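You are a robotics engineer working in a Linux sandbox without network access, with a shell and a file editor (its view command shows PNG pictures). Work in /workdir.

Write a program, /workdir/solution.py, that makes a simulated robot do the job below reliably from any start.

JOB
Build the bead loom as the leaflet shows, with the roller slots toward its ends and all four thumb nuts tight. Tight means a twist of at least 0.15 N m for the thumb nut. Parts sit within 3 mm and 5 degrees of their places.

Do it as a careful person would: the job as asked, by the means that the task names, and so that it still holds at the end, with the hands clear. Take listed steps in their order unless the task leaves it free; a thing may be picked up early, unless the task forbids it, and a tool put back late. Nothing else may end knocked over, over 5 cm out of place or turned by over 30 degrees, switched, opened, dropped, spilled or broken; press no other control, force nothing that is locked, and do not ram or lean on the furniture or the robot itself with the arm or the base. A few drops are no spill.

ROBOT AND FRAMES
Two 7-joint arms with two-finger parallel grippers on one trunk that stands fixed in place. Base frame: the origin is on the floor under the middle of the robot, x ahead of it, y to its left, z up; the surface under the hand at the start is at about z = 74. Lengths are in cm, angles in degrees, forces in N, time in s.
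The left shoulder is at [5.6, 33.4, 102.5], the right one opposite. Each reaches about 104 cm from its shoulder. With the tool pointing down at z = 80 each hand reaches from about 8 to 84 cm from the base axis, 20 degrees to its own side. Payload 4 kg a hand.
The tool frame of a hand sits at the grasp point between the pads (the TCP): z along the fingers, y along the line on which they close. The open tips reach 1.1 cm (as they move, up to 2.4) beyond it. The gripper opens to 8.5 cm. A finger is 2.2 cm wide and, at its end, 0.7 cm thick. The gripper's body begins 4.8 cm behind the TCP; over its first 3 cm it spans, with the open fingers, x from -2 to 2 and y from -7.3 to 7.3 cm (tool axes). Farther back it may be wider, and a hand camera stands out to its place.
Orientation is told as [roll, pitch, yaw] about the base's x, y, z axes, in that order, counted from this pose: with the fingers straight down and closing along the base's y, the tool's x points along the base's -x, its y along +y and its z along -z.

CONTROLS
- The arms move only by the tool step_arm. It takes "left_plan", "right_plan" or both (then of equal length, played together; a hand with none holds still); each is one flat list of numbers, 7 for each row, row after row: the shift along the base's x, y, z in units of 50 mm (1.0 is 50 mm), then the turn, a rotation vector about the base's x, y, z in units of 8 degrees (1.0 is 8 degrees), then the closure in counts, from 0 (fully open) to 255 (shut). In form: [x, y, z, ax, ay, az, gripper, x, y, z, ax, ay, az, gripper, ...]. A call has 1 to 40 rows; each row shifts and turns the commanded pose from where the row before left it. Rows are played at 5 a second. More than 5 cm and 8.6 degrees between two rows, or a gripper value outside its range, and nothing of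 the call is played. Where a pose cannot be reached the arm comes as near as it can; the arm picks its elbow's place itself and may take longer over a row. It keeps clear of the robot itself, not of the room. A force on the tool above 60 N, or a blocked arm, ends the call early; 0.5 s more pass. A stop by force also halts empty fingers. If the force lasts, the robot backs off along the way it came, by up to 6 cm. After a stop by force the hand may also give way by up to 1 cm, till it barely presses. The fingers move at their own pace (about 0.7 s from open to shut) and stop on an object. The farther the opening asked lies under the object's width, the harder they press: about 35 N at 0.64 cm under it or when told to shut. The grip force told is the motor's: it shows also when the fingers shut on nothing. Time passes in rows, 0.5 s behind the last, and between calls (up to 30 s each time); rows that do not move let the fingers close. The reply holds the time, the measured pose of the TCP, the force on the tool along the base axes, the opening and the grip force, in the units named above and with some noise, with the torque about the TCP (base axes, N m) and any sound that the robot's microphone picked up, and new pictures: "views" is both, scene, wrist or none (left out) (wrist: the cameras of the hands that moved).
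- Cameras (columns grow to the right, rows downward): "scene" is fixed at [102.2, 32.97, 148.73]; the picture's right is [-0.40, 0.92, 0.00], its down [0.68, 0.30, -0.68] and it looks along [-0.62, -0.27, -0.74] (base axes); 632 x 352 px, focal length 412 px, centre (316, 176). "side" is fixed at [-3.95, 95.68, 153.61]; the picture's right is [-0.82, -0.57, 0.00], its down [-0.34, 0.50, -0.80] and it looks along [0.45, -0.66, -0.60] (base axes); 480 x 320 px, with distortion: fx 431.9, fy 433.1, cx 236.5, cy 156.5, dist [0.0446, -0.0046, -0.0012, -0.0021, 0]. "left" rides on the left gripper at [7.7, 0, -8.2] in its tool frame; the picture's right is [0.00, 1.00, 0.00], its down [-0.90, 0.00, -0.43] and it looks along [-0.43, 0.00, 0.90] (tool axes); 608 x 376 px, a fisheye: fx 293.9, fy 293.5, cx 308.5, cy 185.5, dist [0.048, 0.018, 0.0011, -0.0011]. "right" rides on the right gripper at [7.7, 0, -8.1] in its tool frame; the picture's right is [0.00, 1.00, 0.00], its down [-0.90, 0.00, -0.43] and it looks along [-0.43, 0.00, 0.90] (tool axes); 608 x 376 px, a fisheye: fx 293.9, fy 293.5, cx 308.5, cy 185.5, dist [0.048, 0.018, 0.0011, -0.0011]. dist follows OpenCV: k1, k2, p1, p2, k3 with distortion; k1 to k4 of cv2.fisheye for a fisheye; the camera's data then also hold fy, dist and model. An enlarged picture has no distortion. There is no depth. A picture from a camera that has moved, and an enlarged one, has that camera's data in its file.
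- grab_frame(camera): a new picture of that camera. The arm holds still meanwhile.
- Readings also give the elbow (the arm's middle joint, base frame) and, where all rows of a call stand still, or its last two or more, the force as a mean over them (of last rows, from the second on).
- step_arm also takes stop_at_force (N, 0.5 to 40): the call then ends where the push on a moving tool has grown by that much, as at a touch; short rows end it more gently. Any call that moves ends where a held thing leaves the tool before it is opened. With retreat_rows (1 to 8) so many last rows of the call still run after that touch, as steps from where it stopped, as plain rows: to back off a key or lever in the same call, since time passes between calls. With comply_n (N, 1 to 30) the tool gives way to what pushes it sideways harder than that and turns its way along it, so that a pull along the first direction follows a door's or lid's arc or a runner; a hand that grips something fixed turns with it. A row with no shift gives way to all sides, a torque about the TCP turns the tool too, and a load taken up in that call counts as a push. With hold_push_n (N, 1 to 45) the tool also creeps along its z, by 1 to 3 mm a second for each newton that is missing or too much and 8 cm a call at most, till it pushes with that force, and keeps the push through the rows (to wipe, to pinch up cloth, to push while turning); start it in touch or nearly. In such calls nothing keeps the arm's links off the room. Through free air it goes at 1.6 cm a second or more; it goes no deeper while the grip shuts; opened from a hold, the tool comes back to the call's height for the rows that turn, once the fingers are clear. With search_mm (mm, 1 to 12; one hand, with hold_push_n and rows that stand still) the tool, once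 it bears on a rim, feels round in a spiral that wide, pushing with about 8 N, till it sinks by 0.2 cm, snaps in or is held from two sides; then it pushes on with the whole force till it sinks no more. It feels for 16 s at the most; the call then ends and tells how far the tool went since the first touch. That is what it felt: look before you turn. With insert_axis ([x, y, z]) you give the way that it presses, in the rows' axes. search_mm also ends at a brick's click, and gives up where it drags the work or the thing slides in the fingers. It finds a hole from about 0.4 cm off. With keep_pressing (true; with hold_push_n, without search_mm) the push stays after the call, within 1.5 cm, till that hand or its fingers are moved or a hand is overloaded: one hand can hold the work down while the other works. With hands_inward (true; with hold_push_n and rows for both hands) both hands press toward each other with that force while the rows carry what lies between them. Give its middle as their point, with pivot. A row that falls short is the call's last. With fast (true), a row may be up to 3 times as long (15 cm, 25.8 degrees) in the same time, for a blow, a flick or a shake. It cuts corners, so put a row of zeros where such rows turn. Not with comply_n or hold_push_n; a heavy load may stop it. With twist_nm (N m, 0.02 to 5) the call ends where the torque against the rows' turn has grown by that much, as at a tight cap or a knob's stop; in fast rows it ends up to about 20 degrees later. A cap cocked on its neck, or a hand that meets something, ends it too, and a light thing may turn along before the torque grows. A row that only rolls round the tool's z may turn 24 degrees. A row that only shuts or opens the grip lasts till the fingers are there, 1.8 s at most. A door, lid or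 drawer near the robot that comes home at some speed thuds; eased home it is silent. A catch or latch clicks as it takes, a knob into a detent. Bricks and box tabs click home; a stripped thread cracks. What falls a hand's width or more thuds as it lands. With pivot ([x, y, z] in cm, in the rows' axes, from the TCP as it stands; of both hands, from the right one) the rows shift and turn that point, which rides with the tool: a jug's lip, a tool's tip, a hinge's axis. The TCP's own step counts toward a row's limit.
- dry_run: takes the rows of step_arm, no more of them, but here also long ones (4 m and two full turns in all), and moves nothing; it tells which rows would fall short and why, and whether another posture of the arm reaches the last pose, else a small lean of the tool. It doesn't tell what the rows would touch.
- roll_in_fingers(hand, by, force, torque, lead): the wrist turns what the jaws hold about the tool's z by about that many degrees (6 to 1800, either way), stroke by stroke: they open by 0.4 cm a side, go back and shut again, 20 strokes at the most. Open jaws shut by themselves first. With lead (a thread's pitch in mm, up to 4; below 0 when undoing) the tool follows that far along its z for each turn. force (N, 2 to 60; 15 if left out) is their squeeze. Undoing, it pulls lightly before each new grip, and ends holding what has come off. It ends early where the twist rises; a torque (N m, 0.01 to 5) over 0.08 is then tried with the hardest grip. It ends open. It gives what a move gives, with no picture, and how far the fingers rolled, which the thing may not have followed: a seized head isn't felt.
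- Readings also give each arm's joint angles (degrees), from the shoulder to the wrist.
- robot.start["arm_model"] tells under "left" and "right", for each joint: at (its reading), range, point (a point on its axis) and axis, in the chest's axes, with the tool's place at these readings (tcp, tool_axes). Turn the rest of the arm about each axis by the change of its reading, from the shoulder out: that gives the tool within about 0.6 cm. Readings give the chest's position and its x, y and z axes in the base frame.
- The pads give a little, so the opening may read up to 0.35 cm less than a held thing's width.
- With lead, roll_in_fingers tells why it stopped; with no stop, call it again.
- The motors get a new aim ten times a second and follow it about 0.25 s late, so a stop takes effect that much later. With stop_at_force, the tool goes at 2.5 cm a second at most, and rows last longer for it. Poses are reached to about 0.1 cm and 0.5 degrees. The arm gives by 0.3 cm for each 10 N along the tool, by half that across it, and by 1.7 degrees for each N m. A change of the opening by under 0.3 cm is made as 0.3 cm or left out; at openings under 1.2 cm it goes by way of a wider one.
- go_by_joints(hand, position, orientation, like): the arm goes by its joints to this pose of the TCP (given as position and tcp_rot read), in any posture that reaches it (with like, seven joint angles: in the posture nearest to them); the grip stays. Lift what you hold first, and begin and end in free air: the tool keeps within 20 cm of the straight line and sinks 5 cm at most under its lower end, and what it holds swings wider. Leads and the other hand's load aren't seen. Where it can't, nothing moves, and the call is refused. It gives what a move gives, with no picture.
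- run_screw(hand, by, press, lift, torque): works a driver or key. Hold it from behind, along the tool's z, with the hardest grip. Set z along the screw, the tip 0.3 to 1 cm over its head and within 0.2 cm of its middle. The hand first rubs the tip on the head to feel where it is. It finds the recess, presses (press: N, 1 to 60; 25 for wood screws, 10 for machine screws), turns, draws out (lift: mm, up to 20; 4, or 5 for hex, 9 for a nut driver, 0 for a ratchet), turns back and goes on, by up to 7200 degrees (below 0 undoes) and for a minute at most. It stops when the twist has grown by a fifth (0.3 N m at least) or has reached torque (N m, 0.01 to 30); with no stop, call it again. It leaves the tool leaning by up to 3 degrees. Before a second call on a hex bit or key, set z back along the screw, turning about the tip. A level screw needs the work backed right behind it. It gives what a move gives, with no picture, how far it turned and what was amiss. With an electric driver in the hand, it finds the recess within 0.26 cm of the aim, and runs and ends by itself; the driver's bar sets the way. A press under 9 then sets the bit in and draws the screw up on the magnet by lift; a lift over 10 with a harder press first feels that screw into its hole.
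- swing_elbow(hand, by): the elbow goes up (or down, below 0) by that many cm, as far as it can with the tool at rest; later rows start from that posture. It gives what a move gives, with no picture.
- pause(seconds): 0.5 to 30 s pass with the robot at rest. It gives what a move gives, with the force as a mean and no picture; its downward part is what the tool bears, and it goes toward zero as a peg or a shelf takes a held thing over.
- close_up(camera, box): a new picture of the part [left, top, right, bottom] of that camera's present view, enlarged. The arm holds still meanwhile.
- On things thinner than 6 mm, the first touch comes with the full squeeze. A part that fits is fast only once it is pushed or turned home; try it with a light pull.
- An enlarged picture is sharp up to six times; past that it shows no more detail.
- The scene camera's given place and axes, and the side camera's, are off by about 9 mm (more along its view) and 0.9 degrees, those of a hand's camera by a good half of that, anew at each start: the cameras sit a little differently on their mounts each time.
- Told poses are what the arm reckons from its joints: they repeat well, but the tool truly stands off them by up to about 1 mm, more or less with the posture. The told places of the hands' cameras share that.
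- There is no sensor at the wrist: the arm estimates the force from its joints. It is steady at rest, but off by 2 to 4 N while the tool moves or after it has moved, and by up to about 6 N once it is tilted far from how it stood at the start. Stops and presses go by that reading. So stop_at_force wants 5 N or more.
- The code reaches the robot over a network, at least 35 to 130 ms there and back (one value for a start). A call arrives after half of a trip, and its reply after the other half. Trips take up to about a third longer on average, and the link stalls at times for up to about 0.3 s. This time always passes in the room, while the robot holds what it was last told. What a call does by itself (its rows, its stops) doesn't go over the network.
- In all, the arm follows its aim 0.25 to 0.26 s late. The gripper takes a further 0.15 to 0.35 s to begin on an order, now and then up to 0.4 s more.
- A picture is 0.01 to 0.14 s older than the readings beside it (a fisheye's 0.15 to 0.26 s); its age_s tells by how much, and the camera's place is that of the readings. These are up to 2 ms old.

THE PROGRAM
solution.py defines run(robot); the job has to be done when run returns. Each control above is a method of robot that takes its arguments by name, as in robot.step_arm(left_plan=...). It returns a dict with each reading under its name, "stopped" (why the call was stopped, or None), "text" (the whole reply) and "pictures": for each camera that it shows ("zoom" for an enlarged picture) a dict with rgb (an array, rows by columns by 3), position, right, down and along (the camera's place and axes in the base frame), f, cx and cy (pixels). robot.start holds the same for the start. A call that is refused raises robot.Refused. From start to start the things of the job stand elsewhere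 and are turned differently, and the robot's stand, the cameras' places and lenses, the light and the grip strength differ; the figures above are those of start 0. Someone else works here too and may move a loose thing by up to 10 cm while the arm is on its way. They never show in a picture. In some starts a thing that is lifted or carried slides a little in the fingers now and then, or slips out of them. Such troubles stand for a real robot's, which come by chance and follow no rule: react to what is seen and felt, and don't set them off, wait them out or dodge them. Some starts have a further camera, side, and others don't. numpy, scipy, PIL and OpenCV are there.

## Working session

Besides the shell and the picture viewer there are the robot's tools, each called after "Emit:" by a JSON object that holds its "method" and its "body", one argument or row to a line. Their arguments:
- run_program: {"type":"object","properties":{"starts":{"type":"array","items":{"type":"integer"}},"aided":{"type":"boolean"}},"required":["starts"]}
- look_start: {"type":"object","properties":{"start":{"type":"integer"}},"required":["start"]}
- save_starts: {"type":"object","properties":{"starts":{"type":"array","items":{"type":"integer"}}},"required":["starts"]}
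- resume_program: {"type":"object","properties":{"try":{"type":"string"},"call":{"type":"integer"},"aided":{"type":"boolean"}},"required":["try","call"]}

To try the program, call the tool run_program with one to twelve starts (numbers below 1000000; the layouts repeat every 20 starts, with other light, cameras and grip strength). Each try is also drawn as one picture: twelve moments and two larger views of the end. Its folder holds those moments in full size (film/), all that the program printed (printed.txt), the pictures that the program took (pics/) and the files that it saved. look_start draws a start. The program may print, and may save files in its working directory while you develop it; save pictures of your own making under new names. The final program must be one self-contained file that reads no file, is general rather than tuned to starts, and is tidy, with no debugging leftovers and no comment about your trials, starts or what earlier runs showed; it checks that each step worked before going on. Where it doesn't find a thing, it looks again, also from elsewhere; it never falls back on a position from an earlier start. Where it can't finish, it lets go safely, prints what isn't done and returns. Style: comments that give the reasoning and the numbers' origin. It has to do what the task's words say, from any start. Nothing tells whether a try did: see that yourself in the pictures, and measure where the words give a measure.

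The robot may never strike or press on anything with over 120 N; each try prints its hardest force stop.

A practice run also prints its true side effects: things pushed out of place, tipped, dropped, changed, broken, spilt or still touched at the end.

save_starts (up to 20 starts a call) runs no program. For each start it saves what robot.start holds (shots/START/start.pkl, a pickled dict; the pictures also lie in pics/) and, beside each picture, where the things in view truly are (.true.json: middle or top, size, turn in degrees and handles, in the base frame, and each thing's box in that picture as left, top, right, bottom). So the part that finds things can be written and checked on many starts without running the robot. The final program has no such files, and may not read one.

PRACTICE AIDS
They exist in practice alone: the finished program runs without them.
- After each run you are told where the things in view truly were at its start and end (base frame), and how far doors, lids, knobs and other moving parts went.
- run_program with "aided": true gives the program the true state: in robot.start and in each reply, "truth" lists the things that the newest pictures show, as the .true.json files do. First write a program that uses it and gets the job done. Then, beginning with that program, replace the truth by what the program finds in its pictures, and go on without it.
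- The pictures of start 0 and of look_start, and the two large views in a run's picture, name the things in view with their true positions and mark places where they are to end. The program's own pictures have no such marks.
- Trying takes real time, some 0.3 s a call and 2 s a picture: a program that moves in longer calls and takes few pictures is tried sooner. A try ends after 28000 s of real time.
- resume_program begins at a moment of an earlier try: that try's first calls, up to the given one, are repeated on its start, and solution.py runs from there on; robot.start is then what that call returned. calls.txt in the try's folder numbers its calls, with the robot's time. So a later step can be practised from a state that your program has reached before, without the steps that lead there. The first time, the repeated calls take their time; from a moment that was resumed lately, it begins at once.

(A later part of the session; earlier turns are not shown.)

```bash
cd /workdir; sed -n 281,540p src/h_job.py; cat exp/dbg.py
```

```text
        T = move.goal @ inverse(hand.load.pose)
        self.travel(hand, shift(z=5) @ T)    # higher than it can have slid
        with suppress(Trouble):              # if it can't be set down as planned, it is set down as it hangs
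            self.see_load(hand, hand.look_closely(apply(hand.pose, hand.load.shape.corners), 3))
            T = self.tool_for(hand, move.goal)
        hand.go(shift(z=max(hand.aim[2, 3] - T[2, 3], 2)) @ T, 1.0)
        hand.feel_to(shift(z=-1) @ T, 0.4, 7)
        self.bench.others.append(Thing(kind, move.goal, in_doubt=True))
        self.release(hand, move.grip.opening)

    def put_aside(self, hand):
        """Frees the hand of a part that it can't go on with: on the nearest good spot, upright if that can be."""
        part = Thing(hand.load.kind, hand.pose @ hand.load.pose)
        width = round(hand.load_width, 1)
        grip = Grip(inverse(hand.load.pose), apply(inverse(hand.load.pose), UP), width, width + 1.2, 0)
        planner = Planner(self.bench, part, [hand], self.failures)
        spots = list(planner.free_spots())
        for flips, spot in product(range(3), spots):
            for move in planner.set_downs(part, {hand: [(grip, 0)]}, spot, flips)[:3]:
                if hand.can_reach(move.goal @ grip.pose):
                    return self.set_down(move)
        if not spots:
            raise Trouble(f'there is no room to set a {part.kind.name} down')
        hanging = tool(spots[0], bearing(spots[0] - hand.shoulder) + 90 * hand.sign) @ hand.load.pose
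        goal = shift(z=spots[0][2] - apply(hanging, part.kind.shape.corners)[:, 2].min()) @ hanging
        return self.set_down(Move(hand, part, grip, goal, 0))

    def insert(self, move, seat):
        """Lowers the load into its seat, steered by pictures that show both. Returns the seat's pose as last seen.

        The pads fix the part sideways; along them only its depth in the picture tells. So after two misses the aim
        goes to and fro along the pads, in steps of the play that the seats have.
        """
        hand, kind, loom = move.hand, seat.kind, self.bench.base.pose
        place, offsets = inverse(loom) @ move.goal, [0, 0, 0.12, -0.12, 0.24, -0.24]
        self.travel(hand, shift(z=kind.entry + 3) @ move.goal @ inverse(hand.load.pose))
        for _ in range(12):
            view = hand.look_closely(np.vstack([self.round_seat(seat), apply(hand.pose, hand.load.shape.corners)]), 0.5)
            self.see_load(hand, view)
            loom = self.see_loom(view, seat, Thing(kind, hand.pose @ hand.load.pose))
            T = self.tool_for(hand, loom @ place)
            T = pose(offsets[0] * unit(np.cross(T[:3, 1], UP))) @ T
            ready = shift(z=kind.entry + 0.4) @ T
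            off, turned = gap(hand.pose, ready)
            hand.go(shift(z=max(hand.aim[2, 3] - ready[2, 3], 0)) @ ready, 1.0)    # across first, then down
            if off > 0.3 or turned > 2:
                hand.go(ready, 1.0, stop_at_force=GUARD)
                continue
            hand.feel_to(shift(z=-0.4) @ T, 0.3, 6 if kind is NUT else 9)
            if hand.pose[2, 3] - T[2, 3] < 0.25:
                return loom @ seat.pose
            hand.go(ready, 1.0)
            offsets.pop(0)
            if not offsets:
                break
        self.bench.doubt(seat)
        raise Trouble(f'a {kind.name} would not go into its place')

    def start_nut(self, hand, stud):
        """The first stroke, about the stud and not about the tool: the nut may sit off the middle of the pads."""
        if lean_of(hand.pose) > 6:
            raise Trouble('a nut sits askew in the fingers')
        pressed = shift(z=-0.1) @ hand.aim    # 3 N, so that the thread catches
        room = STROKE + hand.sign * (hand.winding(hand.pose) - wound_back(hand))
        poses = [stud @ shift(z=-a / 3600) @ turn(z=-a) @ inverse(stud) @ pressed for a in np.arange(0, room, 7.5)]
        hand.play(rows_through([hand.aim, *poses]))
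        self.bench.in_hand = None
        hand.let_go(NUT_OPENING)

    def nut_grip(self, hand, nut):
        """The upright tool pose round a nut on its stud, across flats, with the wrist wound back."""
        position = nut[:3, 3] + (0.95 + tip_reach(NUT_FLATS)) * UP    # the tips pass 0.25 over the comb's spring
        poses = [tool(position, bearing(nut[:3, 0]) + a) for a in range(0, 360, 30)]
        return min(poses, key=lambda T: abs(hand.winding(T) - wound_back(hand)))

    def tighten(self, hand, seat):
        """Runs a nut down in strokes, with a look before each, and pulls it up once it meets the comb."""
        stud, stopped = self.bench.base.pose @ seat.pose, False
        for _ in range(20):    # six turns take nine strokes
            T = self.nut_grip(hand, stud)
            hand.go(tool(np.r_[T[:2, 3], hand.aim[2, 3]], yaw_of(hand.aim)), 1.0)
            hand.roll(hand.spin(hand.aim, T), 20)
            stud, nut = self.see_seated(hand, seat)
            hand.go(self.nut_grip(hand, stud @ nut), 1.0, stop_at_force=GUARD)
            hand.grip(0)
            if abs(hand.width - NUT_FLATS) > 0.35:
                hand.let_go(NUT_OPENING)
                raise Trouble('the fingers did not close on a nut as they should', stud[:3, 3])
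            if not (stopped and nut[2, 3] < 0.2):
                hand.play([np.r_[0, 0, -0.07, 0, 0, 0]])    # what the stroke will sink
                stopped = hand.roll(-STROKE, 20, twist_nm=TWIST)
            elif hand.roll(-60, 1.5, twist_nm=TWIST):
                # A stop lets the wrist spring back, which can ease the nut. So the last thing that the nut
                # feels is a turn onward, and the fingers open while that goes on.
                hand.roll(-9, 1.5)
                hand.open_to(NUT_OPENING)
                hand.roll(-6, 1)
                hand.let_go(NUT_OPENING)
                seat.done = True
                return
            else:
                stopped = False
            hand.let_go(NUT_OPENING)
        raise Trouble('a nut does not come tight')

    def finish(self, seat, hand=None):
        """Makes sure of a filled seat. The hand that has just filled it is still there."""
        goal = self.bench.base.pose @ seat.pose
        if seat.kind is NUT:
            if not hand:
                hand = self.use(min(self.hands, key=lambda h: h.strain(shift(z=7) @ self.nut_grip(h, goal))))
                self.travel(hand, shift(z=7) @ self.nut_grip(hand, goal), NUT_OPENING)
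                stud, nut = self.see_seated(hand, seat)
                hand.go(shift(z=7) @ self.nut_grip(hand, stud @ nut))
                hand.go(self.nut_grip(hand, stud @ nut), 1.0, stop_at_force=GUARD)
            self.tighten(hand, seat)
            hand.go(shift(z=6) @ hand.aim, 1.5)
        else:
            if not hand:
                hand = self.hand_for(goal[:3, 3])
                self.travel(hand, self.vantage(hand, goal[:3, 3], 22, 60, 0), FULLY_OPEN)
            self.see_seated(hand, seat)
            seat.done = True

    def choose(self, kind):
        """The next move for a kind, its planner, and the seat that it fills (None if the part stops over)."""
        bench = self.bench
        empty, parts = bench.open_seats(kind), bench.of_kind(kind)
        goals = [bench.base.pose @ seat.landing for seat in empty]
        planners = [Planner(bench, part, self.hands, self.failures) for part in parts]
        takes = [planner.takes(part) for planner, part in zip(planners, parts)]
        moves = [[planner.move(part, ways, goal, kind is NUT) for goal in goals]
                 for planner, part, ways in zip(planners, parts, takes)]
        # The parts are dealt out to the seats as a whole, so that the last isn't left with one it can't reach.
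        # One that has fallen on the base goes first, since it may lie in the way of another.
        costs = np.array([[move.cost if move else 30 for move in row] for row in moves])
        on_base = [Relief(0, [bench.base]).under(part.shape.corners).any() for part in parts]
        for i, j in sorted(zip(*linear_sum_assignment(costs)), key=lambda pair: (not on_base[pair[0]], costs[pair])):
            if moves[i][j]:
                return moves[i][j], planners[i], empty[j]
            move = planners[i].stopover(parts[i], takes[i], goals[j])
            if move:
                return move, planners[i], None
        return None, None, None

    def make_room(self, kind):
        """Draws a part that no grip gets on with away from its neighbours, with the shut finger tips on its top."""
        for part in self.bench.of_kind(kind):
            part.in_doubt = True
            hand, touch, way_out = Planner(self.bench, part, self.hands, self.failures).drag(part)
            if hand:
                self.travel(self.use(hand), shift(z=4) @ touch)
                hand.grip(0)
                if hand.feel_to(shift(z=-0.5) @ touch, 0.4, 6):
                    part.pose = pose(way_out) @ part.pose
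                    hand.play([np.r_[0, 0, -0.2, 0, 0, 0], STILL])    # the arm's give makes this about 7 N
                    hand.feel_to(pose(way_out) @ hand.aim, 0.4, 2 * GUARD)
                return hand.go(shift(z=6) @ hand.aim, 1.5)
        raise Trouble(f'no {kind.name} lies so that it can be taken')

    def fetch(self, kind):
        """Does the next thing that brings a part of this kind nearer to its seat."""
        bench = self.bench
        if bench.missing(kind) and not (self.searched and bench.of_kind(kind)):
            if self.searched:
                bench.phantoms.clear()    # one of them may have been wronged
            self.searched = True
            bench.take_stock(self.survey())
            if not bench.of_kind(kind):
                raise Trouble(f'no {kind.name} is to be seen')
        for part in bench.of_kind(kind):
            if part.in_doubt:
                return bench.inspect(self.views_round(part.middle, kind.radius + 3, 24), part)
        move, planner, seat = self.choose(kind)
        if not move:
            return self.make_room(kind)
        hand = self.use(move.hand)
        for T in (move.part.pose @ move.grip.pose, move.goal @ move.grip.pose):
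            if not hand.can_reach(T):
                self.failures.append((hand.side, T, HOPELESS))
                raise Trouble(f'the {hand.side} arm has no posture for the grip that was meant')
        self.searched = False
        self.take(move, planner)
        if not seat:
            return self.set_down(move)
        goal = self.insert(move, seat)
        if kind is NUT:
            self.start_nut(hand, goal)
        else:
            self.release(hand, move.grip.opening)
        seat.filled = True
        return self.finish(seat, hand)

    def recover(self, trouble):
        """Gets the picture of the table right again and the hands empty."""
        self.bench.in_hand = next((hand.load.kind for hand in self.hands if hand.load), None)
        if getattr(trouble, 'near', None) is not None:
            self.look_round(trouble.near)
        for hand in self.hands:
            if hand.load:
                self.put_aside(hand)

    def work(self):
        """Fills the seats in the leaflet's order, and looks the rollers over once more: nothing holds them down."""
        known, trouble, looked_over, patience, most_done = False, None, False, PATIENCE, 0
        while patience > 0:
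            patience -= 1
            try:
                if not known:
                    self.get_to_know()
                    known = True
                elif trouble:
                    self.recover(trouble)
                trouble = None
                seat = min((s for s in self.bench.seats if not s.done), key=lambda s: not s.filled, default=None)
                if seat and seat.filled:
                    self.finish(seat)
                elif seat:
                    self.fetch(seat.kind)
                elif looked_over:
                    return
                else:
                    looked_over = True
                    for seat in self.bench.seats:
                        seat.done = seat.kind is not ROLLER
            except self.setbacks as new:
                trouble = new
                print(f'Trouble: {trouble}.')
            done = sum(seat.done for seat in self.bench.seats)
            if done > most_done:
                most_done, patience = done, PATIENCE

    def leave(self):
        """Ends with both hands empty and clear. A part that finds no good spot is let down where it hangs."""
        for hand in sorted(self.hands, key=lambda hand: not hand.load):
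            with suppress(*self.setbacks):
                if hand.load:
                    self.put_aside(hand)
            with suppress(*self.setbacks):
                if hand.load:
                    hand.feel_to(shift(z=self.bench.table.z - hand.aim[2, 3]) @ hand.aim, 0.5, 7)
                    self.release(hand, hand.width + 1.2)
            with suppress(*self.setbacks):
                if self.bench.table:
                    self.park(hand)


def run(robot):
    job = Job(robot)
    job.work()
    job.leave()
    undone = [seat.kind.name + (' (set on, but not made sure of)' if seat.filled else '')
              for seat in job.bench.seats if not seat.done]
    print(f'Not done: {", ".join(undone)}.' if undone else 'The loom is built and its four nuts are tight.')


# ======== development wrappers ========
import pickle, builtins, time, traceback, sys
_LOG=open('log.txt','w'); _J=open('joints.txt','w'); _N=[0]; _S=dict(clock=0,calls=0,truth=[],t0=time.time(),where='')
np.set_printoptions(precision=2,suppress=True,linewidth=200)
def log(*a): builtins.print(f"{_S['clock']:6.0f} #{_S['calls']}",*a,file=_LOG,flush=True)
def print(*a):
    if sys.exc_info()[0] not in (None,Trouble) and not issubclass(sys.exc_info()[0],Budget): log(traceback.format_exc())
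    log('PRINT',*a); builtins.print(f"{_S['clock']:.0f}",*a)
def extra(reply): return [l for l in reply['text'].split('\n') if not l.startswith(('left_','right_','chest','clock','left joints','right joints','truth'))]
def show(name,*ms):
    ims={}
    for m in ms:
      for o in (m.outlines if hasattr(m,'outlines') else m):
        im=ims.setdefault(id(o.view),o.view.rgb[:,:,::-1].copy()); W=int(round(max(.05*o.scale,2))); off,w=o.match(W)
        for p,k,ww in zip(o.pixels,off,w):
            cv2.circle(im,(int(p[0]*16),int(p[1]*16)),14,(0,255,0) if ww>0 and abs(k)<.65*W else (0,0,255),-1,cv2.LINE_AA,4)
    for im in ims.values():
        cv2.imwrite(f'd{_N[0]:03d}_{name}.jpg',im,[cv2.IMWRITE_JPEG_QUALITY,80]); _N[0]+=1
    return _N[0]-1
def six(T): return np.r_[T[:3,3],Rotation.from_matrix(T[:3,:3]).as_rotvec(degrees=True)]
class Budget(BaseException): pass
class Proxy:
    def __init__(s,r): s._r=r; s.start=r.start; s.Refused=r.Refused
    def __getattr__(s,n):
        f=getattr(s._r,n)
        def call(**k):
            _S['calls']+=1
            if _S['calls']>_S.get('most',2500) or time.time()-_S['t0']>_S.get('secs',7000): raise Budget()
            r=f(**k)
            _S['clock']=r.get('clock',_S['clock'])
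            if r.get('truth'): _S['truth']=r['truth']
            if n in('step_arm','go_by_joints','swing_elbow'):
                sd=k.get('hand') or ('left' if 'left_plan' in k else 'right')
                builtins.print(_S['calls'],sd,*[np.round(r[sd+'_'+q]).astype(int).tolist() for q in('position','tcp_rot','joint angles','elbow')],file=_J,flush=True)
            if n in('step_arm','dry_run'):
                e=[l.replace('the force on the tool changed by as much as was asked','FORCE').replace('the torque grew by the amount asked','TWIST').split('; the commanded')[0][:170] for l in extra(r) if 'every row is in reach' not in l]
                if e:
                    sd='left' if 'left_plan' in k else 'right'
                    log('   ',n,{a:b for a,b in k.items() if 'plan' not in a},e,r.get(sd+'_position'),r.get(sd+'_contact_force'),r.get(sd+'_grip_width'))
            return r
        return call
_locate=locate
def locate(views,shape,guess,*a,**k):
    m=_locate(views,shape,guess,*a,**k); who=sys._getframe(1).f_code.co_name
    log('  ',who,six(inverse(guess)@m.pose),f'sh {m.share:.2f} n {m.count} d{show(who,m):03d}'); return m
def _trace(cls,name,after=None):
    f=getattr(cls,name)
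    def g(self,*a,**k):
        def d(x):
            if isinstance(x,Hand): return x.side
            if isinstance(x,Move): return f'{x.hand.side} {x.part.kind.name} {x.part.middle}>{x.goal[:3,3]} cost {x.cost:.1f} lean {lean_of(x.part.pose@x.grip.pose):.0f}/{lean_of(x.goal@x.grip.pose):.0f} wind {x.hand.winding(x.part.pose@x.grip.pose):.0f}/{x.hand.winding(x.goal@x.grip.pose):.0f} open {x.grip.opening:.1f}'
            if isinstance(x,Seat): return f'{x.kind.name}@{x.pose[:2,3]}'
            if isinstance(x,Kind): return x.name
            if isinstance(x,np.ndarray) and x.size==3: return x
            return ''
        log(name,*map(d,a)); t=time.time(); r=f(self,*a,**k)
        if after: after(self,r,*a)
        return r
    setattr(cls,name,g)
def _line(t): return f'{t.kind.name} {t.middle} yaw {bearing(t.pose[:3,0]):.0f} up {t.pose[2,:3]}'+(' ?' if t.in_doubt else '')
def _dump(name,b,views,**k):
    pickle.dump(dict(views=[dict(pic=dict(v.picture,rgb=cv2.imencode('.png',v.rgb)[1]),pose=v.pose,blockers=v.blockers) for v in views],table=b.table.__dict__,base=b.base and b.base.pose,
        seats=[(s.filled,s.done) for s in b.seats],others=[(t.kind.name,t.pose,t.in_doubt) for t in b.others],in_hand=b.in_hand and b.in_hand.name,stocked=b.stocked,truth=_S['truth'],**k),open(f"{name}{_S['calls']:04d}.pkl",'wb'))
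def _truth(name):
    for t in _S['truth']:
        if name.split()[-1] in t['name'] and 'rack' not in t['name'] and 'rest' not in t['name']: log('      TRUE',t['name'],t['centre'],t.get('yaw'),t.get('size'))
_ts=Bench.take_stock
def take_stock(b,views,within=None):
    _dump('stock',b,views,within=within); old=list(b.others); t0=time.time(); _ts(b,views,within)
    log('take_stock',f'{time.time()-t0:.0f}s base',six(b.base.pose),'table',b.table.low,b.table.high,round(b.table.z,2),'missing',[k.name for k in(LEAFLET,RACK,REST,CHEEK,ROLLER,COMB,NUT) if b.missing(k)])
    for t in old:
        if t not in b.others: log('    gone',_line(t))
    for t in b.others:
        if t not in old: log('    new',_line(t))
    for k in(CHEEK,ROLLER,COMB,NUT):
        if old and b.open_seats(k): _truth(k.name)
Bench.take_stock=take_stock
_in=Bench.inspect
def inspect(b,views,part):
    _dump('insp',b,views,part=b.others.index(part)); old=list(b.others); t0=time.time(); log('inspect',_line(part))
    _in(b,views,part)
    for t in b.others:
        if t not in old:
            m=confirm(views,t,solids_of(b.things(but=[t])),0.2)
            log(f'    is {time.time()-t0:.0f}s',_line(t),m and f'sh {m.share:.2f} d{show("inspect",m):03d}')
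Bench.inspect=inspect
for _n in('find_table','survey','look_round','take','set_down','put_aside','make_room','leave','insert','start_nut','tighten','finish'): _trace(Job,_n)
_trace(Job,'calibrate',lambda s,r,h: log('  camera',six(h.camera),'base',six(s.bench.base.pose)))
_trace(Job,'see_seated',lambda s,r,h,seat: log('  seated',six(r[1])))
_sp=Job.see_part
def see_part(s,h,p,k): _sp(s,h,p,k); log('      part',p.middle,f'tilt {angle(p.pose[:3,2],UP):.1f}')
Job.see_part=see_part
PATIENCE=16
_run=run
def run(robot):
    try: (main if 'main' in globals() else _run)(Proxy(robot))
    except Budget: print('BUDGET')
    except Exception: log(traceback.format_exc()); builtins.print(traceback.format_exc()[-600:])
    log('real',round(time.time()-_S['t0']))
```

Emit:
{"method": "run_program", "body": {
  "starts": [42,43,44,46,47,48,50,51],
  "aided": true
}}

```text
start 42: the program ran to its end; ended at 1295 s after 679 calls; force stops 0; side effects: none; picture: runs/025_start42/film.png
truly, at the start (base frame, cm): loom base middle [51.5, 9.0, 75.0], turned -90.0 degrees; loom cheek middle [48.1, 37.1, 79.0], turned -88.0 degrees; loom cheek middle [53.7, 37.4, 79.0], turned -88.0 degrees; loom cheek middle [59.3, 37.6, 79.0], turned -88.0 degrees; loom cheek middle [64.9, 37.9, 79.0], turned -88.0 degrees; warp roller middle [38.6, 7.3, 75.2], turned 157.0 degrees; warp comb middle [39.5, -5.6, 74.9], turned 21.0 degrees; warp roller middle [50.1, -31.1, 75.2], turned -127.0 degrees; warp comb middle [38.0, -23.5, 74.9], turned 86.0 degrees; thumb nut middle [31.3, 2.4, 75.0], turned 126.0 degrees; thumb nut middle [49.3, 28.1, 75.0], turned 139.0 degrees; thumb nut middle [39.5, 23.0, 75.0], turned 123.0 degrees; thumb nut middle [61.7, 7.8, 75.0],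 turned 39.0 degrees; roller rest middle [56.0, -19.0, 74.5], turned -98.0 degrees; cheek rack middle [56.5, 37.5, 74.8], turned -88.0 degrees; leaflet middle [76.2, 7.7, 87.3], turned -90.0 degrees
truly, at the end (base frame, cm): loom base middle [51.5, 9.0, 75.0], turned -90.0 degrees; loom cheek middle [55.4, -1.8, 79.3], turned -90.0 degrees; loom cheek middle [47.5, -1.8, 79.3], turned -90.0 degrees; loom cheek middle [47.5, 19.8, 79.3], turned 90.0 degrees; loom cheek middle [55.5, 19.8, 79.3], turned 89.0 degrees; warp roller middle [51.4, 21.3, 80.0], turned -90.0 degrees; warp comb middle [51.5, 18.1, 82.9], turned 90.0 degrees; warp roller middle [51.4, -3.3, 80.0], turned 90.0 degrees; warp comb middle [51.5, -0.2, 82.9], turned -88.0 degrees; thumb nut middle [55.4, -0.2, 84.1], turned -133.0 degrees; thumb nut middle [47.5, 18.2, 84.1], turned -155.0 degrees; thumb nut middle [47.5, -0.2, 84.1], turned 113.0 degrees; thumb nut middle [55.4, 18.2, 84.1], turned 74.0 degrees; cheek rack middle [56.5, 37.5, 74.8], turned -88.0 degrees; roller rest middle [56.0, -19.0, 74.5], turned -98.0 degrees
860 Trouble: a thumb nut is not where it was seen.
1295 The loom is built and its four nuts are tight.

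start 43: the program ran to its end; ended at 1250 s after 680 calls; force stops 0; side effects: none; picture: runs/025_start43/film.png
truly, at the start (base frame, cm): loom base middle [46.5, 4.0, 75.0], turned -90.0 degrees; loom cheek middle [35.7, 33.4, 79.0], turned -86.0 degrees; loom cheek middle [41.3, 33.7, 79.0], turned -86.0 degrees; loom cheek middle [46.9, 34.1, 79.0], turned -86.0 degrees; loom cheek middle [52.5, 34.5, 79.0], turned -86.0 degrees; warp roller middle [55.7, -1.1, 75.2], turned -3.0 degrees; warp comb middle [31.8, -14.0, 74.9], turned -3.0 degrees; warp roller middle [48.2, -37.2, 75.2], turned -106.0 degrees; warp comb middle [33.2, -31.8, 74.9], turned 156.0 degrees; thumb nut middle [39.4, -15.8, 75.0], turned -101.0 degrees; thumb nut middle [34.5, 6.9, 75.0], turned 61.0 degrees; thumb nut middle [32.7, -4.4, 75.0], turned 37.0 degrees; thumb nut middle [26.8, -3.5, 75.0], turned -145.0 degrees; leaflet middle [69.7, 12.9, 87.3], turned -89.0 degrees; cheek rack middle [44.1, 33.9, 74.8], turned -86.0 degrees; roller rest middle [52.0, -21.5, 74.5], turned -90.0 degrees
truly, at the end (base frame, cm): loom base middle [46.5, 4.0, 75.0], turned -90.0 degrees; loom cheek middle [50.5, 14.8, 79.3], turned 89.0 degrees; loom cheek middle [42.5, 14.8, 79.3], turned 89.0 degrees; loom cheek middle [42.5, -6.8, 79.3], turned -90.0 degrees; loom cheek middle [50.5, -6.8, 79.3], turned -91.0 degrees; warp roller middle [46.4, -8.5, 80.0], turned -90.0 degrees; warp comb middle [46.6, 13.3, 82.9], turned 90.0 degrees; warp roller middle [46.6, 16.4, 80.0], turned -91.0 degrees; warp comb middle [46.5, -5.2, 82.9], turned 91.0 degrees; thumb nut middle [42.5, -5.2, 84.1], turned -167.0 degrees; thumb nut middle [42.5, 13.2, 84.2], turned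 118.0 degrees; thumb nut middle [50.5, 13.2, 84.2], turned -3.0 degrees; thumb nut middle [50.5, -5.2, 84.1], turned -106.0 degrees; cheek rack middle [44.1, 33.9, 74.8], turned -86.0 degrees; roller rest middle [52.0, -21.5, 74.5], turned -90.0 degrees; thread spool middle [75.0, 50.0, 76.2], turned 180.0 degrees
1250 The loom is built and its four nuts are tight.

start 44: the program ran to its end; ended at 1390 s after 696 calls; force stops 0; side effects: none; picture: runs/025_start44/film.png
truly, at the start (base frame, cm): loom base middle [61.5, -1.0, 75.0], turned -90.0 degrees; loom cheek middle [51.6, 22.8, 79.0], turned -87.0 degrees; loom cheek middle [57.2, 23.2, 79.0], turned -87.0 degrees; loom cheek middle [62.8, 23.5, 79.0], turned -87.0 degrees; loom cheek middle [68.4, 23.8, 79.0], turned -87.0 degrees; warp roller middle [68.0, -17.7, 75.2], turned 86.0 degrees; warp comb middle [45.8, -21.0, 74.9], turned -110.0 degrees; warp roller middle [59.9, -38.9, 75.2], turned 98.0 degrees; warp comb middle [56.3, -27.3, 74.9], turned 9.0 degrees; thumb nut middle [59.7, 30.7, 75.0], turned -89.0 degrees; thumb nut middle [44.7, 7.3, 75.0], turned 160.0 degrees; thumb nut middle [48.2, -5.5, 75.0], turned -8.0 degrees; thumb nut middle [50.1, 2.6, 75.0], turned -111.0 degrees; cheek rack middle [60.0, 23.3, 74.8], turned -87.0 degrees; roller rest middle [67.0, -26.5, 74.5], turned -90.0 degrees
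truly, at the end (base frame, cm): loom base middle [61.5, -1.0, 75.0], turned -90.0 degrees; loom cheek middle [65.5, -11.8, 79.3], turned -91.0 degrees; loom cheek middle [57.5, 9.8, 79.3], turned 89.0 degrees; loom cheek middle [57.5, -11.8, 79.3], turned -91.0 degrees; loom cheek middle [65.5, 9.8, 79.3], turned 89.0 degrees; warp roller middle [61.5, -13.4, 80.0], turned 90.0 degrees; warp comb middle [61.4, 8.2, 82.9], turned -90.0 degrees; warp roller middle [61.4, 11.4, 80.0], turned -90.0 degrees; warp comb middle [61.6, -10.3, 82.9], turned -90.0 degrees; thumb nut middle [65.5, 8.2, 84.1], turned -44.0 degrees; thumb nut middle [65.5, -10.2, 84.1], turned -98.0 degrees; thumb nut middle [57.5, -10.2, 84.2], turned -76.0 degrees; thumb nut middle [57.5, 8.2, 84.1], turned 56.0 degrees; cheek rack middle [60.0, 23.3, 74.8], turned -87.0 degrees; roller rest middle [67.0, -26.5, 74.5], turned -90.0 degrees
274 Trouble: a cheek slipped out of the fingers.
1390 The loom is built and its four nuts are tight.

start 46: the program ran to its end; ended at 1298 s after 682 calls; force stops 0; side effects: none; picture: runs/025_start46/film.png
truly, at the start (base frame, cm): loom base middle [48.3, 0.6, 75.0], turned -88.0 degrees; loom cheek middle [34.3, 29.1, 79.0], turned -95.0 degrees; loom cheek middle [39.9, 28.6, 79.0], turned -95.0 degrees; loom cheek middle [45.5, 28.1, 79.0], turned -95.0 degrees; loom cheek middle [51.0, 27.5, 79.0], turned -95.0 degrees; warp roller middle [58.0, -2.0, 75.2], turned -2.0 degrees; warp comb middle [31.6, -8.7, 74.9], turned -116.0 degrees; warp roller middle [44.9, -22.7, 75.8], turned 4.0 degrees; warp comb middle [36.9, -33.7, 74.9], turned -135.0 degrees; thumb nut middle [29.8, -0.3, 75.0], turned -161.0 degrees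; thumb nut middle [33.4, 11.2, 75.0], turned -164.0 degrees; thumb nut middle [49.9, -36.0, 75.0], turned 75.0 degrees; thumb nut middle [26.8, 5.9, 75.0], turned 148.0 degrees; cheek rack middle [42.7, 28.3, 74.8], turned -95.0 degrees; roller rest middle [50.8, -23.8, 74.5], turned -103.0 degrees; leaflet middle [71.1, -1.3, 87.3], turned -90.0 degrees
truly, at the end (base frame, cm): loom base middle [48.2, 0.6, 75.0], turned -88.0 degrees; loom cheek middle [44.7, -10.4, 79.3], turned -89.0 degrees; loom cheek middle [52.7, -10.1, 79.3], turned -88.0 degrees; loom cheek middle [43.8, 11.2, 79.3], turned 91.0 degrees; loom cheek middle [51.8, 11.6, 79.3], turned 92.0 degrees; warp roller middle [47.9, 13.0, 80.0], turned 93.0 degrees; warp comb middle [48.6, -8.7, 82.9], turned 92.0 degrees; warp roller middle [48.8, -11.8, 80.0], turned -87.0 degrees; warp comb middle [47.9, 9.8, 82.9], turned 93.0 degrees; thumb nut middle [43.8, 9.6, 84.3], turned -149.0 degrees; thumb nut middle [52.6, -8.5, 84.2], turned 105.0 degrees; thumb nut middle [44.6, -8.8, 84.1], turned -176.0 degrees; thumb nut middle [51.8, 10.0, 84.1], turned -43.0 degrees; cheek rack middle [42.7, 28.3, 74.8], turned -95.0 degrees; roller rest middle [50.8, -23.8, 74.5], turned -103.0 degrees; thread spool middle [75.0, 45.0, 76.2], turned 180.0 degrees
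360 Trouble: a comb is not where it was seen.
460 Trouble: no comb lies so that it can be taken.
1298 The loom is built and its four nuts are tight.

start 47: the program ran to its end; ended at 1291 s after 687 calls; force stops 0; side effects: none; picture: runs/025_start47/film.png
truly, at the start (base frame, cm): loom base middle [50.4, -2.8, 75.0], turned -90.0 degrees; loom cheek middle [48.0, 30.2, 79.0], turned -100.0 degrees; loom cheek middle [53.6, 29.2, 79.0], turned -100.0 degrees; loom cheek middle [59.1, 28.3, 79.0], turned -100.0 degrees; loom cheek middle [64.6, 27.4, 79.0], turned -100.0 degrees; warp roller middle [56.8, -39.7, 75.2], turned -112.0 degrees; warp comb middle [60.6, -5.9, 74.9], turned 171.0 degrees; warp roller middle [39.7, -36.2, 75.2], turned -164.0 degrees; warp comb middle [35.5, -3.2, 74.9], turned -100.0 degrees; thumb nut middle [34.4, 17.0, 75.0], turned 144.0 degrees; thumb nut middle [33.0, 5.5, 75.0], turned 31.0 degrees; thumb nut middle [46.7, -25.6, 75.0], turned -95.0 degrees; thumb nut middle [37.4, -25.6, 75.0], turned 39.0 degrees; cheek rack middle [56.3, 28.8, 74.8], turned -100.0 degrees; roller rest middle [57.0, -26.5, 74.5], turned -90.0 degrees; leaflet middle [75.5, -6.7, 87.3], turned -91.0 degrees
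truly, at the end (base frame, cm): loom base middle [50.4, -2.8, 75.0], turned -90.0 degrees; loom cheek middle [54.4, -13.6, 79.3], turned -90.0 degrees; loom cheek middle [46.5, -13.6, 79.3], turned -89.0 degrees; loom cheek middle [46.3, 8.0, 79.3], turned 90.0 degrees; loom cheek middle [54.3, 8.0, 79.3], turned 89.0 degrees; warp roller middle [50.5, -15.3, 80.0], turned -91.0 degrees; warp comb middle [50.5, -12.1, 82.9], turned 90.0 degrees; warp roller middle [50.3, 9.6, 80.0], turned 90.0 degrees; warp comb middle [50.4, 6.4, 82.9], turned -90.0 degrees; thumb nut middle [46.5, -12.0, 84.1], turned -45.0 degrees; thumb nut middle [46.3, 6.4, 84.1], turned -167.0 degrees; thumb nut middle [54.4, -12.0, 84.1], turned 17.0 degrees; thumb nut middle [54.3, 6.4, 84.1], turned 133.0 degrees; cheek rack middle [56.3, 28.8, 74.8], turned -100.0 degrees; roller rest middle [57.0, -26.5, 74.5], turned -90.0 degrees
652 Trouble: a thumb nut is not where it was seen.
1291 The loom is built and its four nuts are tight.

start 48: the program ran to its end; ended at 1147 s after 586 calls; force stops 0; side effects: none; picture: runs/025_start48/film.png
truly, at the start (base frame, cm): loom base middle [45.3, 6.9, 75.0], turned 86.0 degrees; loom cheek middle [38.6, 35.6, 79.0], turned -76.0 degrees; loom cheek middle [44.1, 37.0, 79.0], turned -76.0 degrees; loom cheek middle [49.5, 38.3, 79.0], turned -76.0 degrees; loom cheek middle [54.9, 39.7, 79.0], turned -76.0 degrees; warp roller middle [52.9, -13.3, 75.8], turned -89.0 degrees; warp comb middle [36.5, -11.3, 74.9], turned -91.0 degrees; warp roller middle [61.4, -26.7, 75.2], turned 105.0 degrees; warp comb middle [37.2, -22.4, 74.9], turned -11.0 degrees; thumb nut middle [27.1, 23.4, 75.0], turned -85.0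 degrees; thumb nut middle [32.5, 11.3, 75.0], turned -1.0 degrees; thumb nut middle [32.1, 4.1, 75.0], turned 67.0 degrees; thumb nut middle [27.4, -16.0, 75.0], turned -4.0 degrees; roller rest middle [53.0, -16.3, 74.5], turned -89.0 degrees; leaflet middle [71.6, 0.0, 87.3], turned -89.0 degrees; cheek rack middle [46.8, 37.6, 74.8], turned -76.0 degrees
truly, at the end (base frame, cm): loom base middle [45.3, 6.9, 75.0], turned 86.0 degrees; loom cheek middle [50.9, 14.9, 79.9], turned -61.0 degrees; loom cheek middle [43.8, 12.4, 79.5], turned -42.0 degrees; loom cheek middle [40.6, -3.6, 79.3], turned -95.0 degrees; loom cheek middle [48.6, -4.2, 79.3], turned -94.0 degrees; warp roller middle [49.5, 9.2, 79.3], turned 103.0 degrees; warp comb middle [44.8, -2.4, 82.9], turned 85.0 degrees; warp roller middle [44.4, -5.5, 80.0], turned 86.0 degrees; warp comb middle [48.7, 10.6, 77.4], turned -47.0 degrees; thumb nut middle [45.4, 8.0, 77.4], turned -1.0 degrees; thumb nut middle [40.8, -2.0, 84.1], turned 11.0 degrees; thumb nut middle [53.1, 10.9, 76.7], turned 66.0 degrees; thumb nut middle [27.4, -16.0, 75.0], turned -4.0 degrees; cheek rack middle [46.7, 37.6, 74.8], turned -76.0 degrees; roller rest middle [53.0, -16.3, 74.5], turned -89.0 degrees; thread spool middle [75.0, 55.0, 76.2], turned 180.0 degrees
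861 Trouble: the loom is not where it was seen.
884 Trouble: the loom is not where it was seen.
902 Trouble: the loom is not where it was seen.
920 Trouble: the loom is not where it was seen.
940 Trouble: the loom is not where it was seen.
958 Trouble: the loom is not where it was seen.
975 Trouble: the loom is not where it was seen.
993 Trouble: the loom is not where it was seen.
1013 Trouble: the loom is not where it was seen.
1031 Trouble: the loom is not where it was seen.
1048 Trouble: the loom is not where it was seen.
1066 Trouble: the loom is not where it was seen.
1087 Trouble: the loom is not where it was seen.
1108 Trouble: the loom is not where it was seen.
1125 Trouble: the loom is not where it was seen.
1143 Trouble: the loom is not where it was seen.
1147 Not done: roller (set on, but not made sure of), thumb nut (set on, but not made sure of), thumb nut.

start 50: the program ran to its end; ended at 1267 s after 675 calls; force stops 0; side effects: none; picture: runs/025_start50/film.png
truly, at the start (base frame, cm): loom base middle [39.3, 8.8, 75.0], turned -86.0 degrees; loom cheek middle [34.9, 34.2, 79.0], turned -81.0 degrees; loom cheek middle [40.4, 35.1, 79.0], turned -81.0 degrees; loom cheek middle [45.9, 35.9, 79.0], turned -81.0 degrees; loom cheek middle [51.5, 36.8, 79.0], turned -81.0 degrees; warp roller middle [38.5, -30.7, 75.2], turned -13.0 degrees; warp comb middle [32.9, -18.3, 74.9], turned -103.0 degrees; warp roller middle [50.8, -30.4, 75.2], turned 75.0 degrees; warp comb middle [23.3, -11.4, 74.9], turned 178.0 degrees; thumb nut middle [27.9, -6.1, 75.0], turned -126.0 degrees; thumb nut middle [51.2, -0.2, 75.0], turned 176.0 degrees; thumb nut middle [26.7, 26.1, 75.0], turned -92.0 degrees; thumb nut middle [28.5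, 2.3, 75.0], turned -120.0 degrees; cheek rack middle [43.2, 35.5, 74.8], turned -81.0 degrees; roller rest middle [47.0, -16.5, 74.5], turned -90.0 degrees; leaflet middle [67.1, 12.8, 87.3], turned -91.0 degrees
truly, at the end (base frame, cm): loom base middle [39.3, 8.9, 75.0], turned -86.0 degrees; loom cheek middle [36.1, -2.2, 79.3], turned -86.0 degrees; loom cheek middle [34.6, 19.4, 79.3], turned 94.0 degrees; loom cheek middle [42.6, 19.9, 79.3], turned 93.0 degrees; loom cheek middle [44.0, -1.7, 79.3], turned -86.0 degrees; warp roller middle [38.6, 21.2, 80.0], turned 93.0 degrees; warp comb middle [39.9, -0.4, 82.9], turned 94.0 degrees; warp roller middle [40.2, -3.5, 80.0], turned -85.0 degrees; warp comb middle [38.7, 18.1, 82.9], turned -86.0 degrees; thumb nut middle [36.0, -0.6, 84.1], turned -166.0 degrees; thumb nut middle [34.7, 17.8, 84.2], turned 160.0 degrees; thumb nut middle [43.9, -0.1, 84.1], turned 20.0 degrees; thumb nut middle [42.7, 18.3, 84.1], turned -39.0 degrees; cheek rack middle [43.2, 35.5, 74.8], turned -81.0 degrees; thread spool middle [70.0, 55.0, 76.2], turned 180.0 degrees; thread spool middle [72.0, 49.0, 76.2], turned 180.0 degrees
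1267 The loom is built and its four nuts are tight.

start 51: the program ran to its end; ended at 1258 s after 668 calls; force stops 0; side effects: none; picture: runs/025_start51/film.png
truly, at the start (base frame, cm): loom base middle [58.3, -1.0, 75.0], turned 92.0 degrees; loom cheek middle [52.8, 20.5, 79.0], turned -87.0 degrees; loom cheek middle [58.4, 20.8, 79.0], turned -87.0 degrees; loom cheek middle [64.0, 21.0, 79.0], turned -87.0 degrees; loom cheek middle [69.6, 21.3, 79.0], turned -87.0 degrees; warp roller middle [54.6, -20.9, 75.2], turned 78.0 degrees; warp comb middle [39.4, -45.1, 74.9], turned 92.0 degrees; warp roller middle [39.9, -28.3, 75.2], turned 73.0 degrees; warp comb middle [43.2, -37.6, 74.9], turned 88.0 degrees; thumb nut middle [44.2, -10.9, 75.0], turned 50.0 degrees; thumb nut middle [37.6, 0.5, 75.0], turned 87.0 degrees; thumb nut middle [39.0, -20.8, 75.0], turned 133.0 degrees; thumb nut middle [43.2, 7.8, 75.0], turned -121.0 degrees; roller rest middle [57.0, -31.5, 74.5], turned -90.0 degrees; cheek rack middle [61.2, 20.9, 74.8], turned -87.0 degrees; leaflet middle [77.6, -6.6, 87.3], turned -90.0 degrees
truly, at the end (base frame, cm): loom base middle [57.8, -0.9, 75.0], turned 90.0 degrees; loom cheek middle [61.8, -11.8, 79.3], turned -91.0 degrees; loom cheek middle [53.7, -11.7, 79.3], turned -91.0 degrees; loom cheek middle [53.9, 9.8, 79.3], turned 90.0 degrees; loom cheek middle [61.9, 9.9, 79.3], turned 88.0 degrees; warp roller middle [57.9, -13.3, 80.0], turned 89.0 degrees; warp comb middle [57.9, -10.2, 82.9], turned 89.0 degrees; warp roller middle [57.8, 11.5, 80.0], turned -90.0 degrees; warp comb middle [57.8, 8.3, 82.9], turned -89.0 degrees; thumb nut middle [53.8, -10.1, 84.1], turned -108.0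 degrees; thumb nut middle [53.9, 8.2, 84.1], turned -135.0 degrees; thumb nut middle [61.8, 8.3, 84.1], turned -137.0 degrees; thumb nut middle [61.8, -10.2, 84.1], turned 26.0 degrees; roller rest middle [57.0, -31.5, 74.5], turned -90.0 degrees; cheek rack middle [61.2, 20.9, 74.8], turned -87.0 degrees
1258 The loom is built and its four nuts are tight.
```

```bash
cd /workdir/runs/025_start48; ls | head -30; ls | wc -l; grep -n "PRINT" log.txt | head -3; awk '$1>=640 && $1<=890' log.txt | cut -c1-260
```

```text
calls.txt
d000_calibrate.jpg
d001_calibrate.jpg
d002_calibrate.jpg
d003_calibrate.jpg
d004_calibrate.jpg
d005_calibrate.jpg
d006_calibrate.jpg
d007_calibrate.jpg
d008_see_part.jpg
d009_see_part.jpg
d010_see_load.jpg
d011_see_loom.jpg
d012_see_load.jpg
d013_see_loom.jpg
d014_see_loom.jpg
d015_see_seated.jpg
d016_see_part.jpg
d017_see_part.jpg
d018_see_load.jpg
d019_see_loom.jpg
d020_see_load.jpg
d021_see_loom.jpg
d022_see_loom.jpg
d023_see_seated.jpg
d024_see_part.jpg
d025_see_part.jpg
d026_see_load.jpg
d027_see_loom.jpg
d028_see_load.jpg
170
282:   861 #463 PRINT Trouble: the loom is not where it was seen.
292:   884 #473 PRINT Trouble: the loom is not where it was seen.
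302:   902 #481 PRINT Trouble: the loom is not where it was seen.
   643 #350    see_load [-0.01  0.03  0.02  0.07 -0.02  0.3 ] sh 0.89 n 221 d100
   643 #350    see_loom [-0.07 -0.12  0.05 -0.18 -0.12 -0.61] sh 0.86 n 482 d101
   647 #353    see_load [ 0.   -0.    0.    0.04  0.02  0.25] sh 0.94 n 233 d102
   647 #353    see_loom [ 0.    0.    0.04 -0.2  -0.07  0.1 ] sh 0.78 n 459 d103
   651 #355     step_arm {'stop_at_force': 6} ['stopped in row 5 (right hand): FORCE'] [41.88, 16.27, 86.41] [0.8, 1.5, 4.0] 2.6
   651 #355 start_nut right 
   659 #357 finish thumb nut@[9.2 4. ] right
   659 #357 tighten right thumb nut@[9.2 4. ]
   664 #359 see_seated right thumb nut@[9.2 4. ]
   664 #360    see_loom [-0.05  0.    0.05  0.09 -0.06 -0.25] sh 0.70 n 483 d104
   664 #360    see_seated [  0.     0.04   0.25  -0.05   0.22 -15.  ] sh 0.96 n 349 d105
   664 #360   seated [  0.     0.04   0.55  -0.05   0.22 -15.  ]
   682 #367 see_seated right thumb nut@[9.2 4. ]
   682 #368    see_loom [ 0.02 -0.11  0.02  0.08 -0.1   0.58] sh 0.74 n 514 d106
   682 #368    see_seated [ 0.    0.07  0.19  0.01  0.2  15.59] sh 0.94 n 336 d107
   682 #368   seated [ 0.    0.07  0.49  0.01  0.2  15.59]
   698 #375 see_seated right thumb nut@[9.2 4. ]
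   698 #376    see_loom [ 0.02  0.02  0.04 -0.11 -0.06 -0.28] sh 0.73 n 514 d108
   698 #376    see_seated [  0.01   0.07   0.11   0.32   0.32 -14.58] sh 0.95 n 326 d109
   698 #376   seated [  0.01   0.07   0.41   0.32   0.32 -14.58]
   714 #383 see_seated right thumb nut@[9.2 4. ]
   714 #384    see_loom [-0.    0.1  -0.08  0.08 -0.02  0.44] sh 0.77 n 515 d110
   714 #384    see_seated [ 0.    0.06  0.06  0.14  0.17 15.65] sh 0.93 n 333 d111
   714 #384   seated [ 0.    0.06  0.36  0.14  0.17 15.65]
   730 #391 see_seated right thumb nut@[9.2 4. ]
   730 #392    see_loom [ 0.09 -0.01  0.08  0.07 -0.08 -0.34] sh 0.77 n 492 d112
   730 #392    see_seated [-0.01  0.06 -0.01  0.09  0.09 15.61] sh 0.93 n 340 d113
   730 #392   seated [-0.01  0.06  0.29  0.09  0.09 15.61]
   745 #399 see_seated right thumb nut@[9.2 4. ]
   745 #400    see_loom [-0.11  0.06 -0.   -0.14  0.01 -0.5 ] sh 0.75 n 504 d114
   745 #400    see_seated [  0.01   0.07  -0.09   0.35   0.17 -14.31] sh 0.95 n 328 d115
   745 #400   seated [  0.01   0.06   0.21   0.35   0.17 -14.31]
   761 #407 see_seated right thumb nut@[9.2 4. ]
   761 #408    see_loom [ 0.02  0.01 -0.03  0.04 -0.01 -0.04] sh 0.74 n 499 d116
   761 #408    see_seated [  0.     0.07  -0.14   0.21   0.16 -14.07] sh 0.93 n 333 d117
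   761 #408   seated [  0.     0.07   0.16   0.21   0.16 -14.07]
   779 #415 see_seated right thumb nut@[9.2 4. ]
   779 #416    see_loom [ 0.05  0.04  0.07 -0.15  0.    0.15] sh 0.72 n 491 d118
   779 #416    see_seated [ -0.     0.07  -0.22   0.48   0.13 -14.15] sh 0.95 n 331 d119
   779 #416   seated [ -0.     0.07   0.08   0.48   0.13 -14.15]
   794 #423 see_seated right thumb nut@[9.2 4. ]
   794 #424    see_loom [-0.02 -0.12 -0.   -0.05  0.17  0.11] sh 0.80 n 478 d120
   794 #424    see_seated [ -0.01   0.06  -0.27   0.21  -0.03 -13.47] sh 0.94 n 333 d121
   794 #424   seated [ -0.01   0.06   0.03   0.21  -0.03 -13.47]
   801 #428     step_arm {'twist_nm': 0.2} ['stopped in row 3 (right hand): TWIST'] [41.88, 16.32, 86.31] [-0.5, 3.1, 4.3] 2.6
   804 #431 see_seated right thumb nut@[9.2 4. ]
   804 #432    see_loom [ 0.04 -0.04 -0.04 -0.27 -0.08  0.74] sh 0.72 n 497 d122
   804 #432    see_seated [-0.    0.02 -0.28  0.6   0.15 11.42] sh 0.97 n 317 d123
   804 #432   seated [-0.    0.02  0.02  0.6   0.15 11.42]
   810 #435     step_arm {'twist_nm': 0.2} ['stopped in row 6 (right hand): TWIST'] [41.85, 16.34, 86.38] [-0.8, 2.3, 1.7] 2.63
   817 #441 take right thumb nut [32.09  4.11 75.33]>[49.92 15.9  83.73] cost 0.6 lean 1/0 wind 202/61 open 3.8 
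   825 #444    see_part [ 0.03  0.05  0.16  1.16 -0.7   7.46] sh 0.99 n 361 d124
   825 #444       part [32.1   4.14 75.49] tilt 0.1
   830 #447    see_part [ 0.    0.01  0.01  0.07 -0.15 29.81] sh 0.98 n 378 d125
   830 #447       part [32.09  4.15 75.51] tilt 0.3
   835 #450 insert right thumb nut [32.09  4.15 75.51]>[49.92 15.9  83.73] cost 0.6 lean 0/0 wind 164/61 open 3.8 thumb nut@[ 9.2 -4. ]
   840 #453    see_load [-0.03 -0.02 -0.    0.07 -0.04  0.03] sh 0.93 n 132 d126
   840 #453    see_loom [-0.02  0.15  0.03  0.07  0.05 -1.04] sh 0.90 n 341 d127
   843 #456    see_load [-0.02 -0.01 -0.01 -0.1   0.29  0.01] sh 0.91 n 130 d128
   843 #456    see_loom [ 0.01 -0.03  0.04  0.06  0.07  0.05] sh 0.92 n 309 d129
   847 #458 start_nut right 
   856 #460 finish thumb nut@[ 9.2 -4. ] right
   856 #460 tighten right thumb nut@[ 9.2 -4. ]
   861 #462 see_seated right thumb nut@[ 9.2 -4. ]
   861 #463    see_loom [-0.12  0.08 -0.09 -0.01 -0.01 -0.05] sh 0.32 n 261 d130
   861 #463 PRINT Trouble: the loom is not where it was seen.
   861 #463 look_round [45.33  6.91 75.98]
   878 #471 take_stock 0s base [45.39  6.89 73.98  0.    0.   86.14] table [ 24. -51.] [84. 68.] 73.98 missing []
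   878 #471       TRUE thumb nut [45.4, 8.0, 77.4] -1.0 [2.7, 2.7, 2.0]
   878 #471       TRUE thumb nut [40.8, -2.0, 84.1] 11.0 [2.7, 2.7, 2.0]
   878 #471       TRUE thumb nut [53.1, 10.9, 76.7] 66.0 [2.7, 2.7, 2.0]
   878 #471       TRUE thumb nut [27.4, -16.0, 75.0] -4.0 [2.7, 2.7, 2.0]
   878 #471 finish roller@[12.4  0. ]
   884 #472 see_seated left roller@[12.4  0. ]
   884 #473    see_loom [-0.56  0.07 -0.01 -0.03  0.   -0.47] sh 0.26 n 549 d131
   884 #473 PRINT Trouble: the loom is not where it was seen.
   884 #473 look_round [45.39  6.89 75.98]
```

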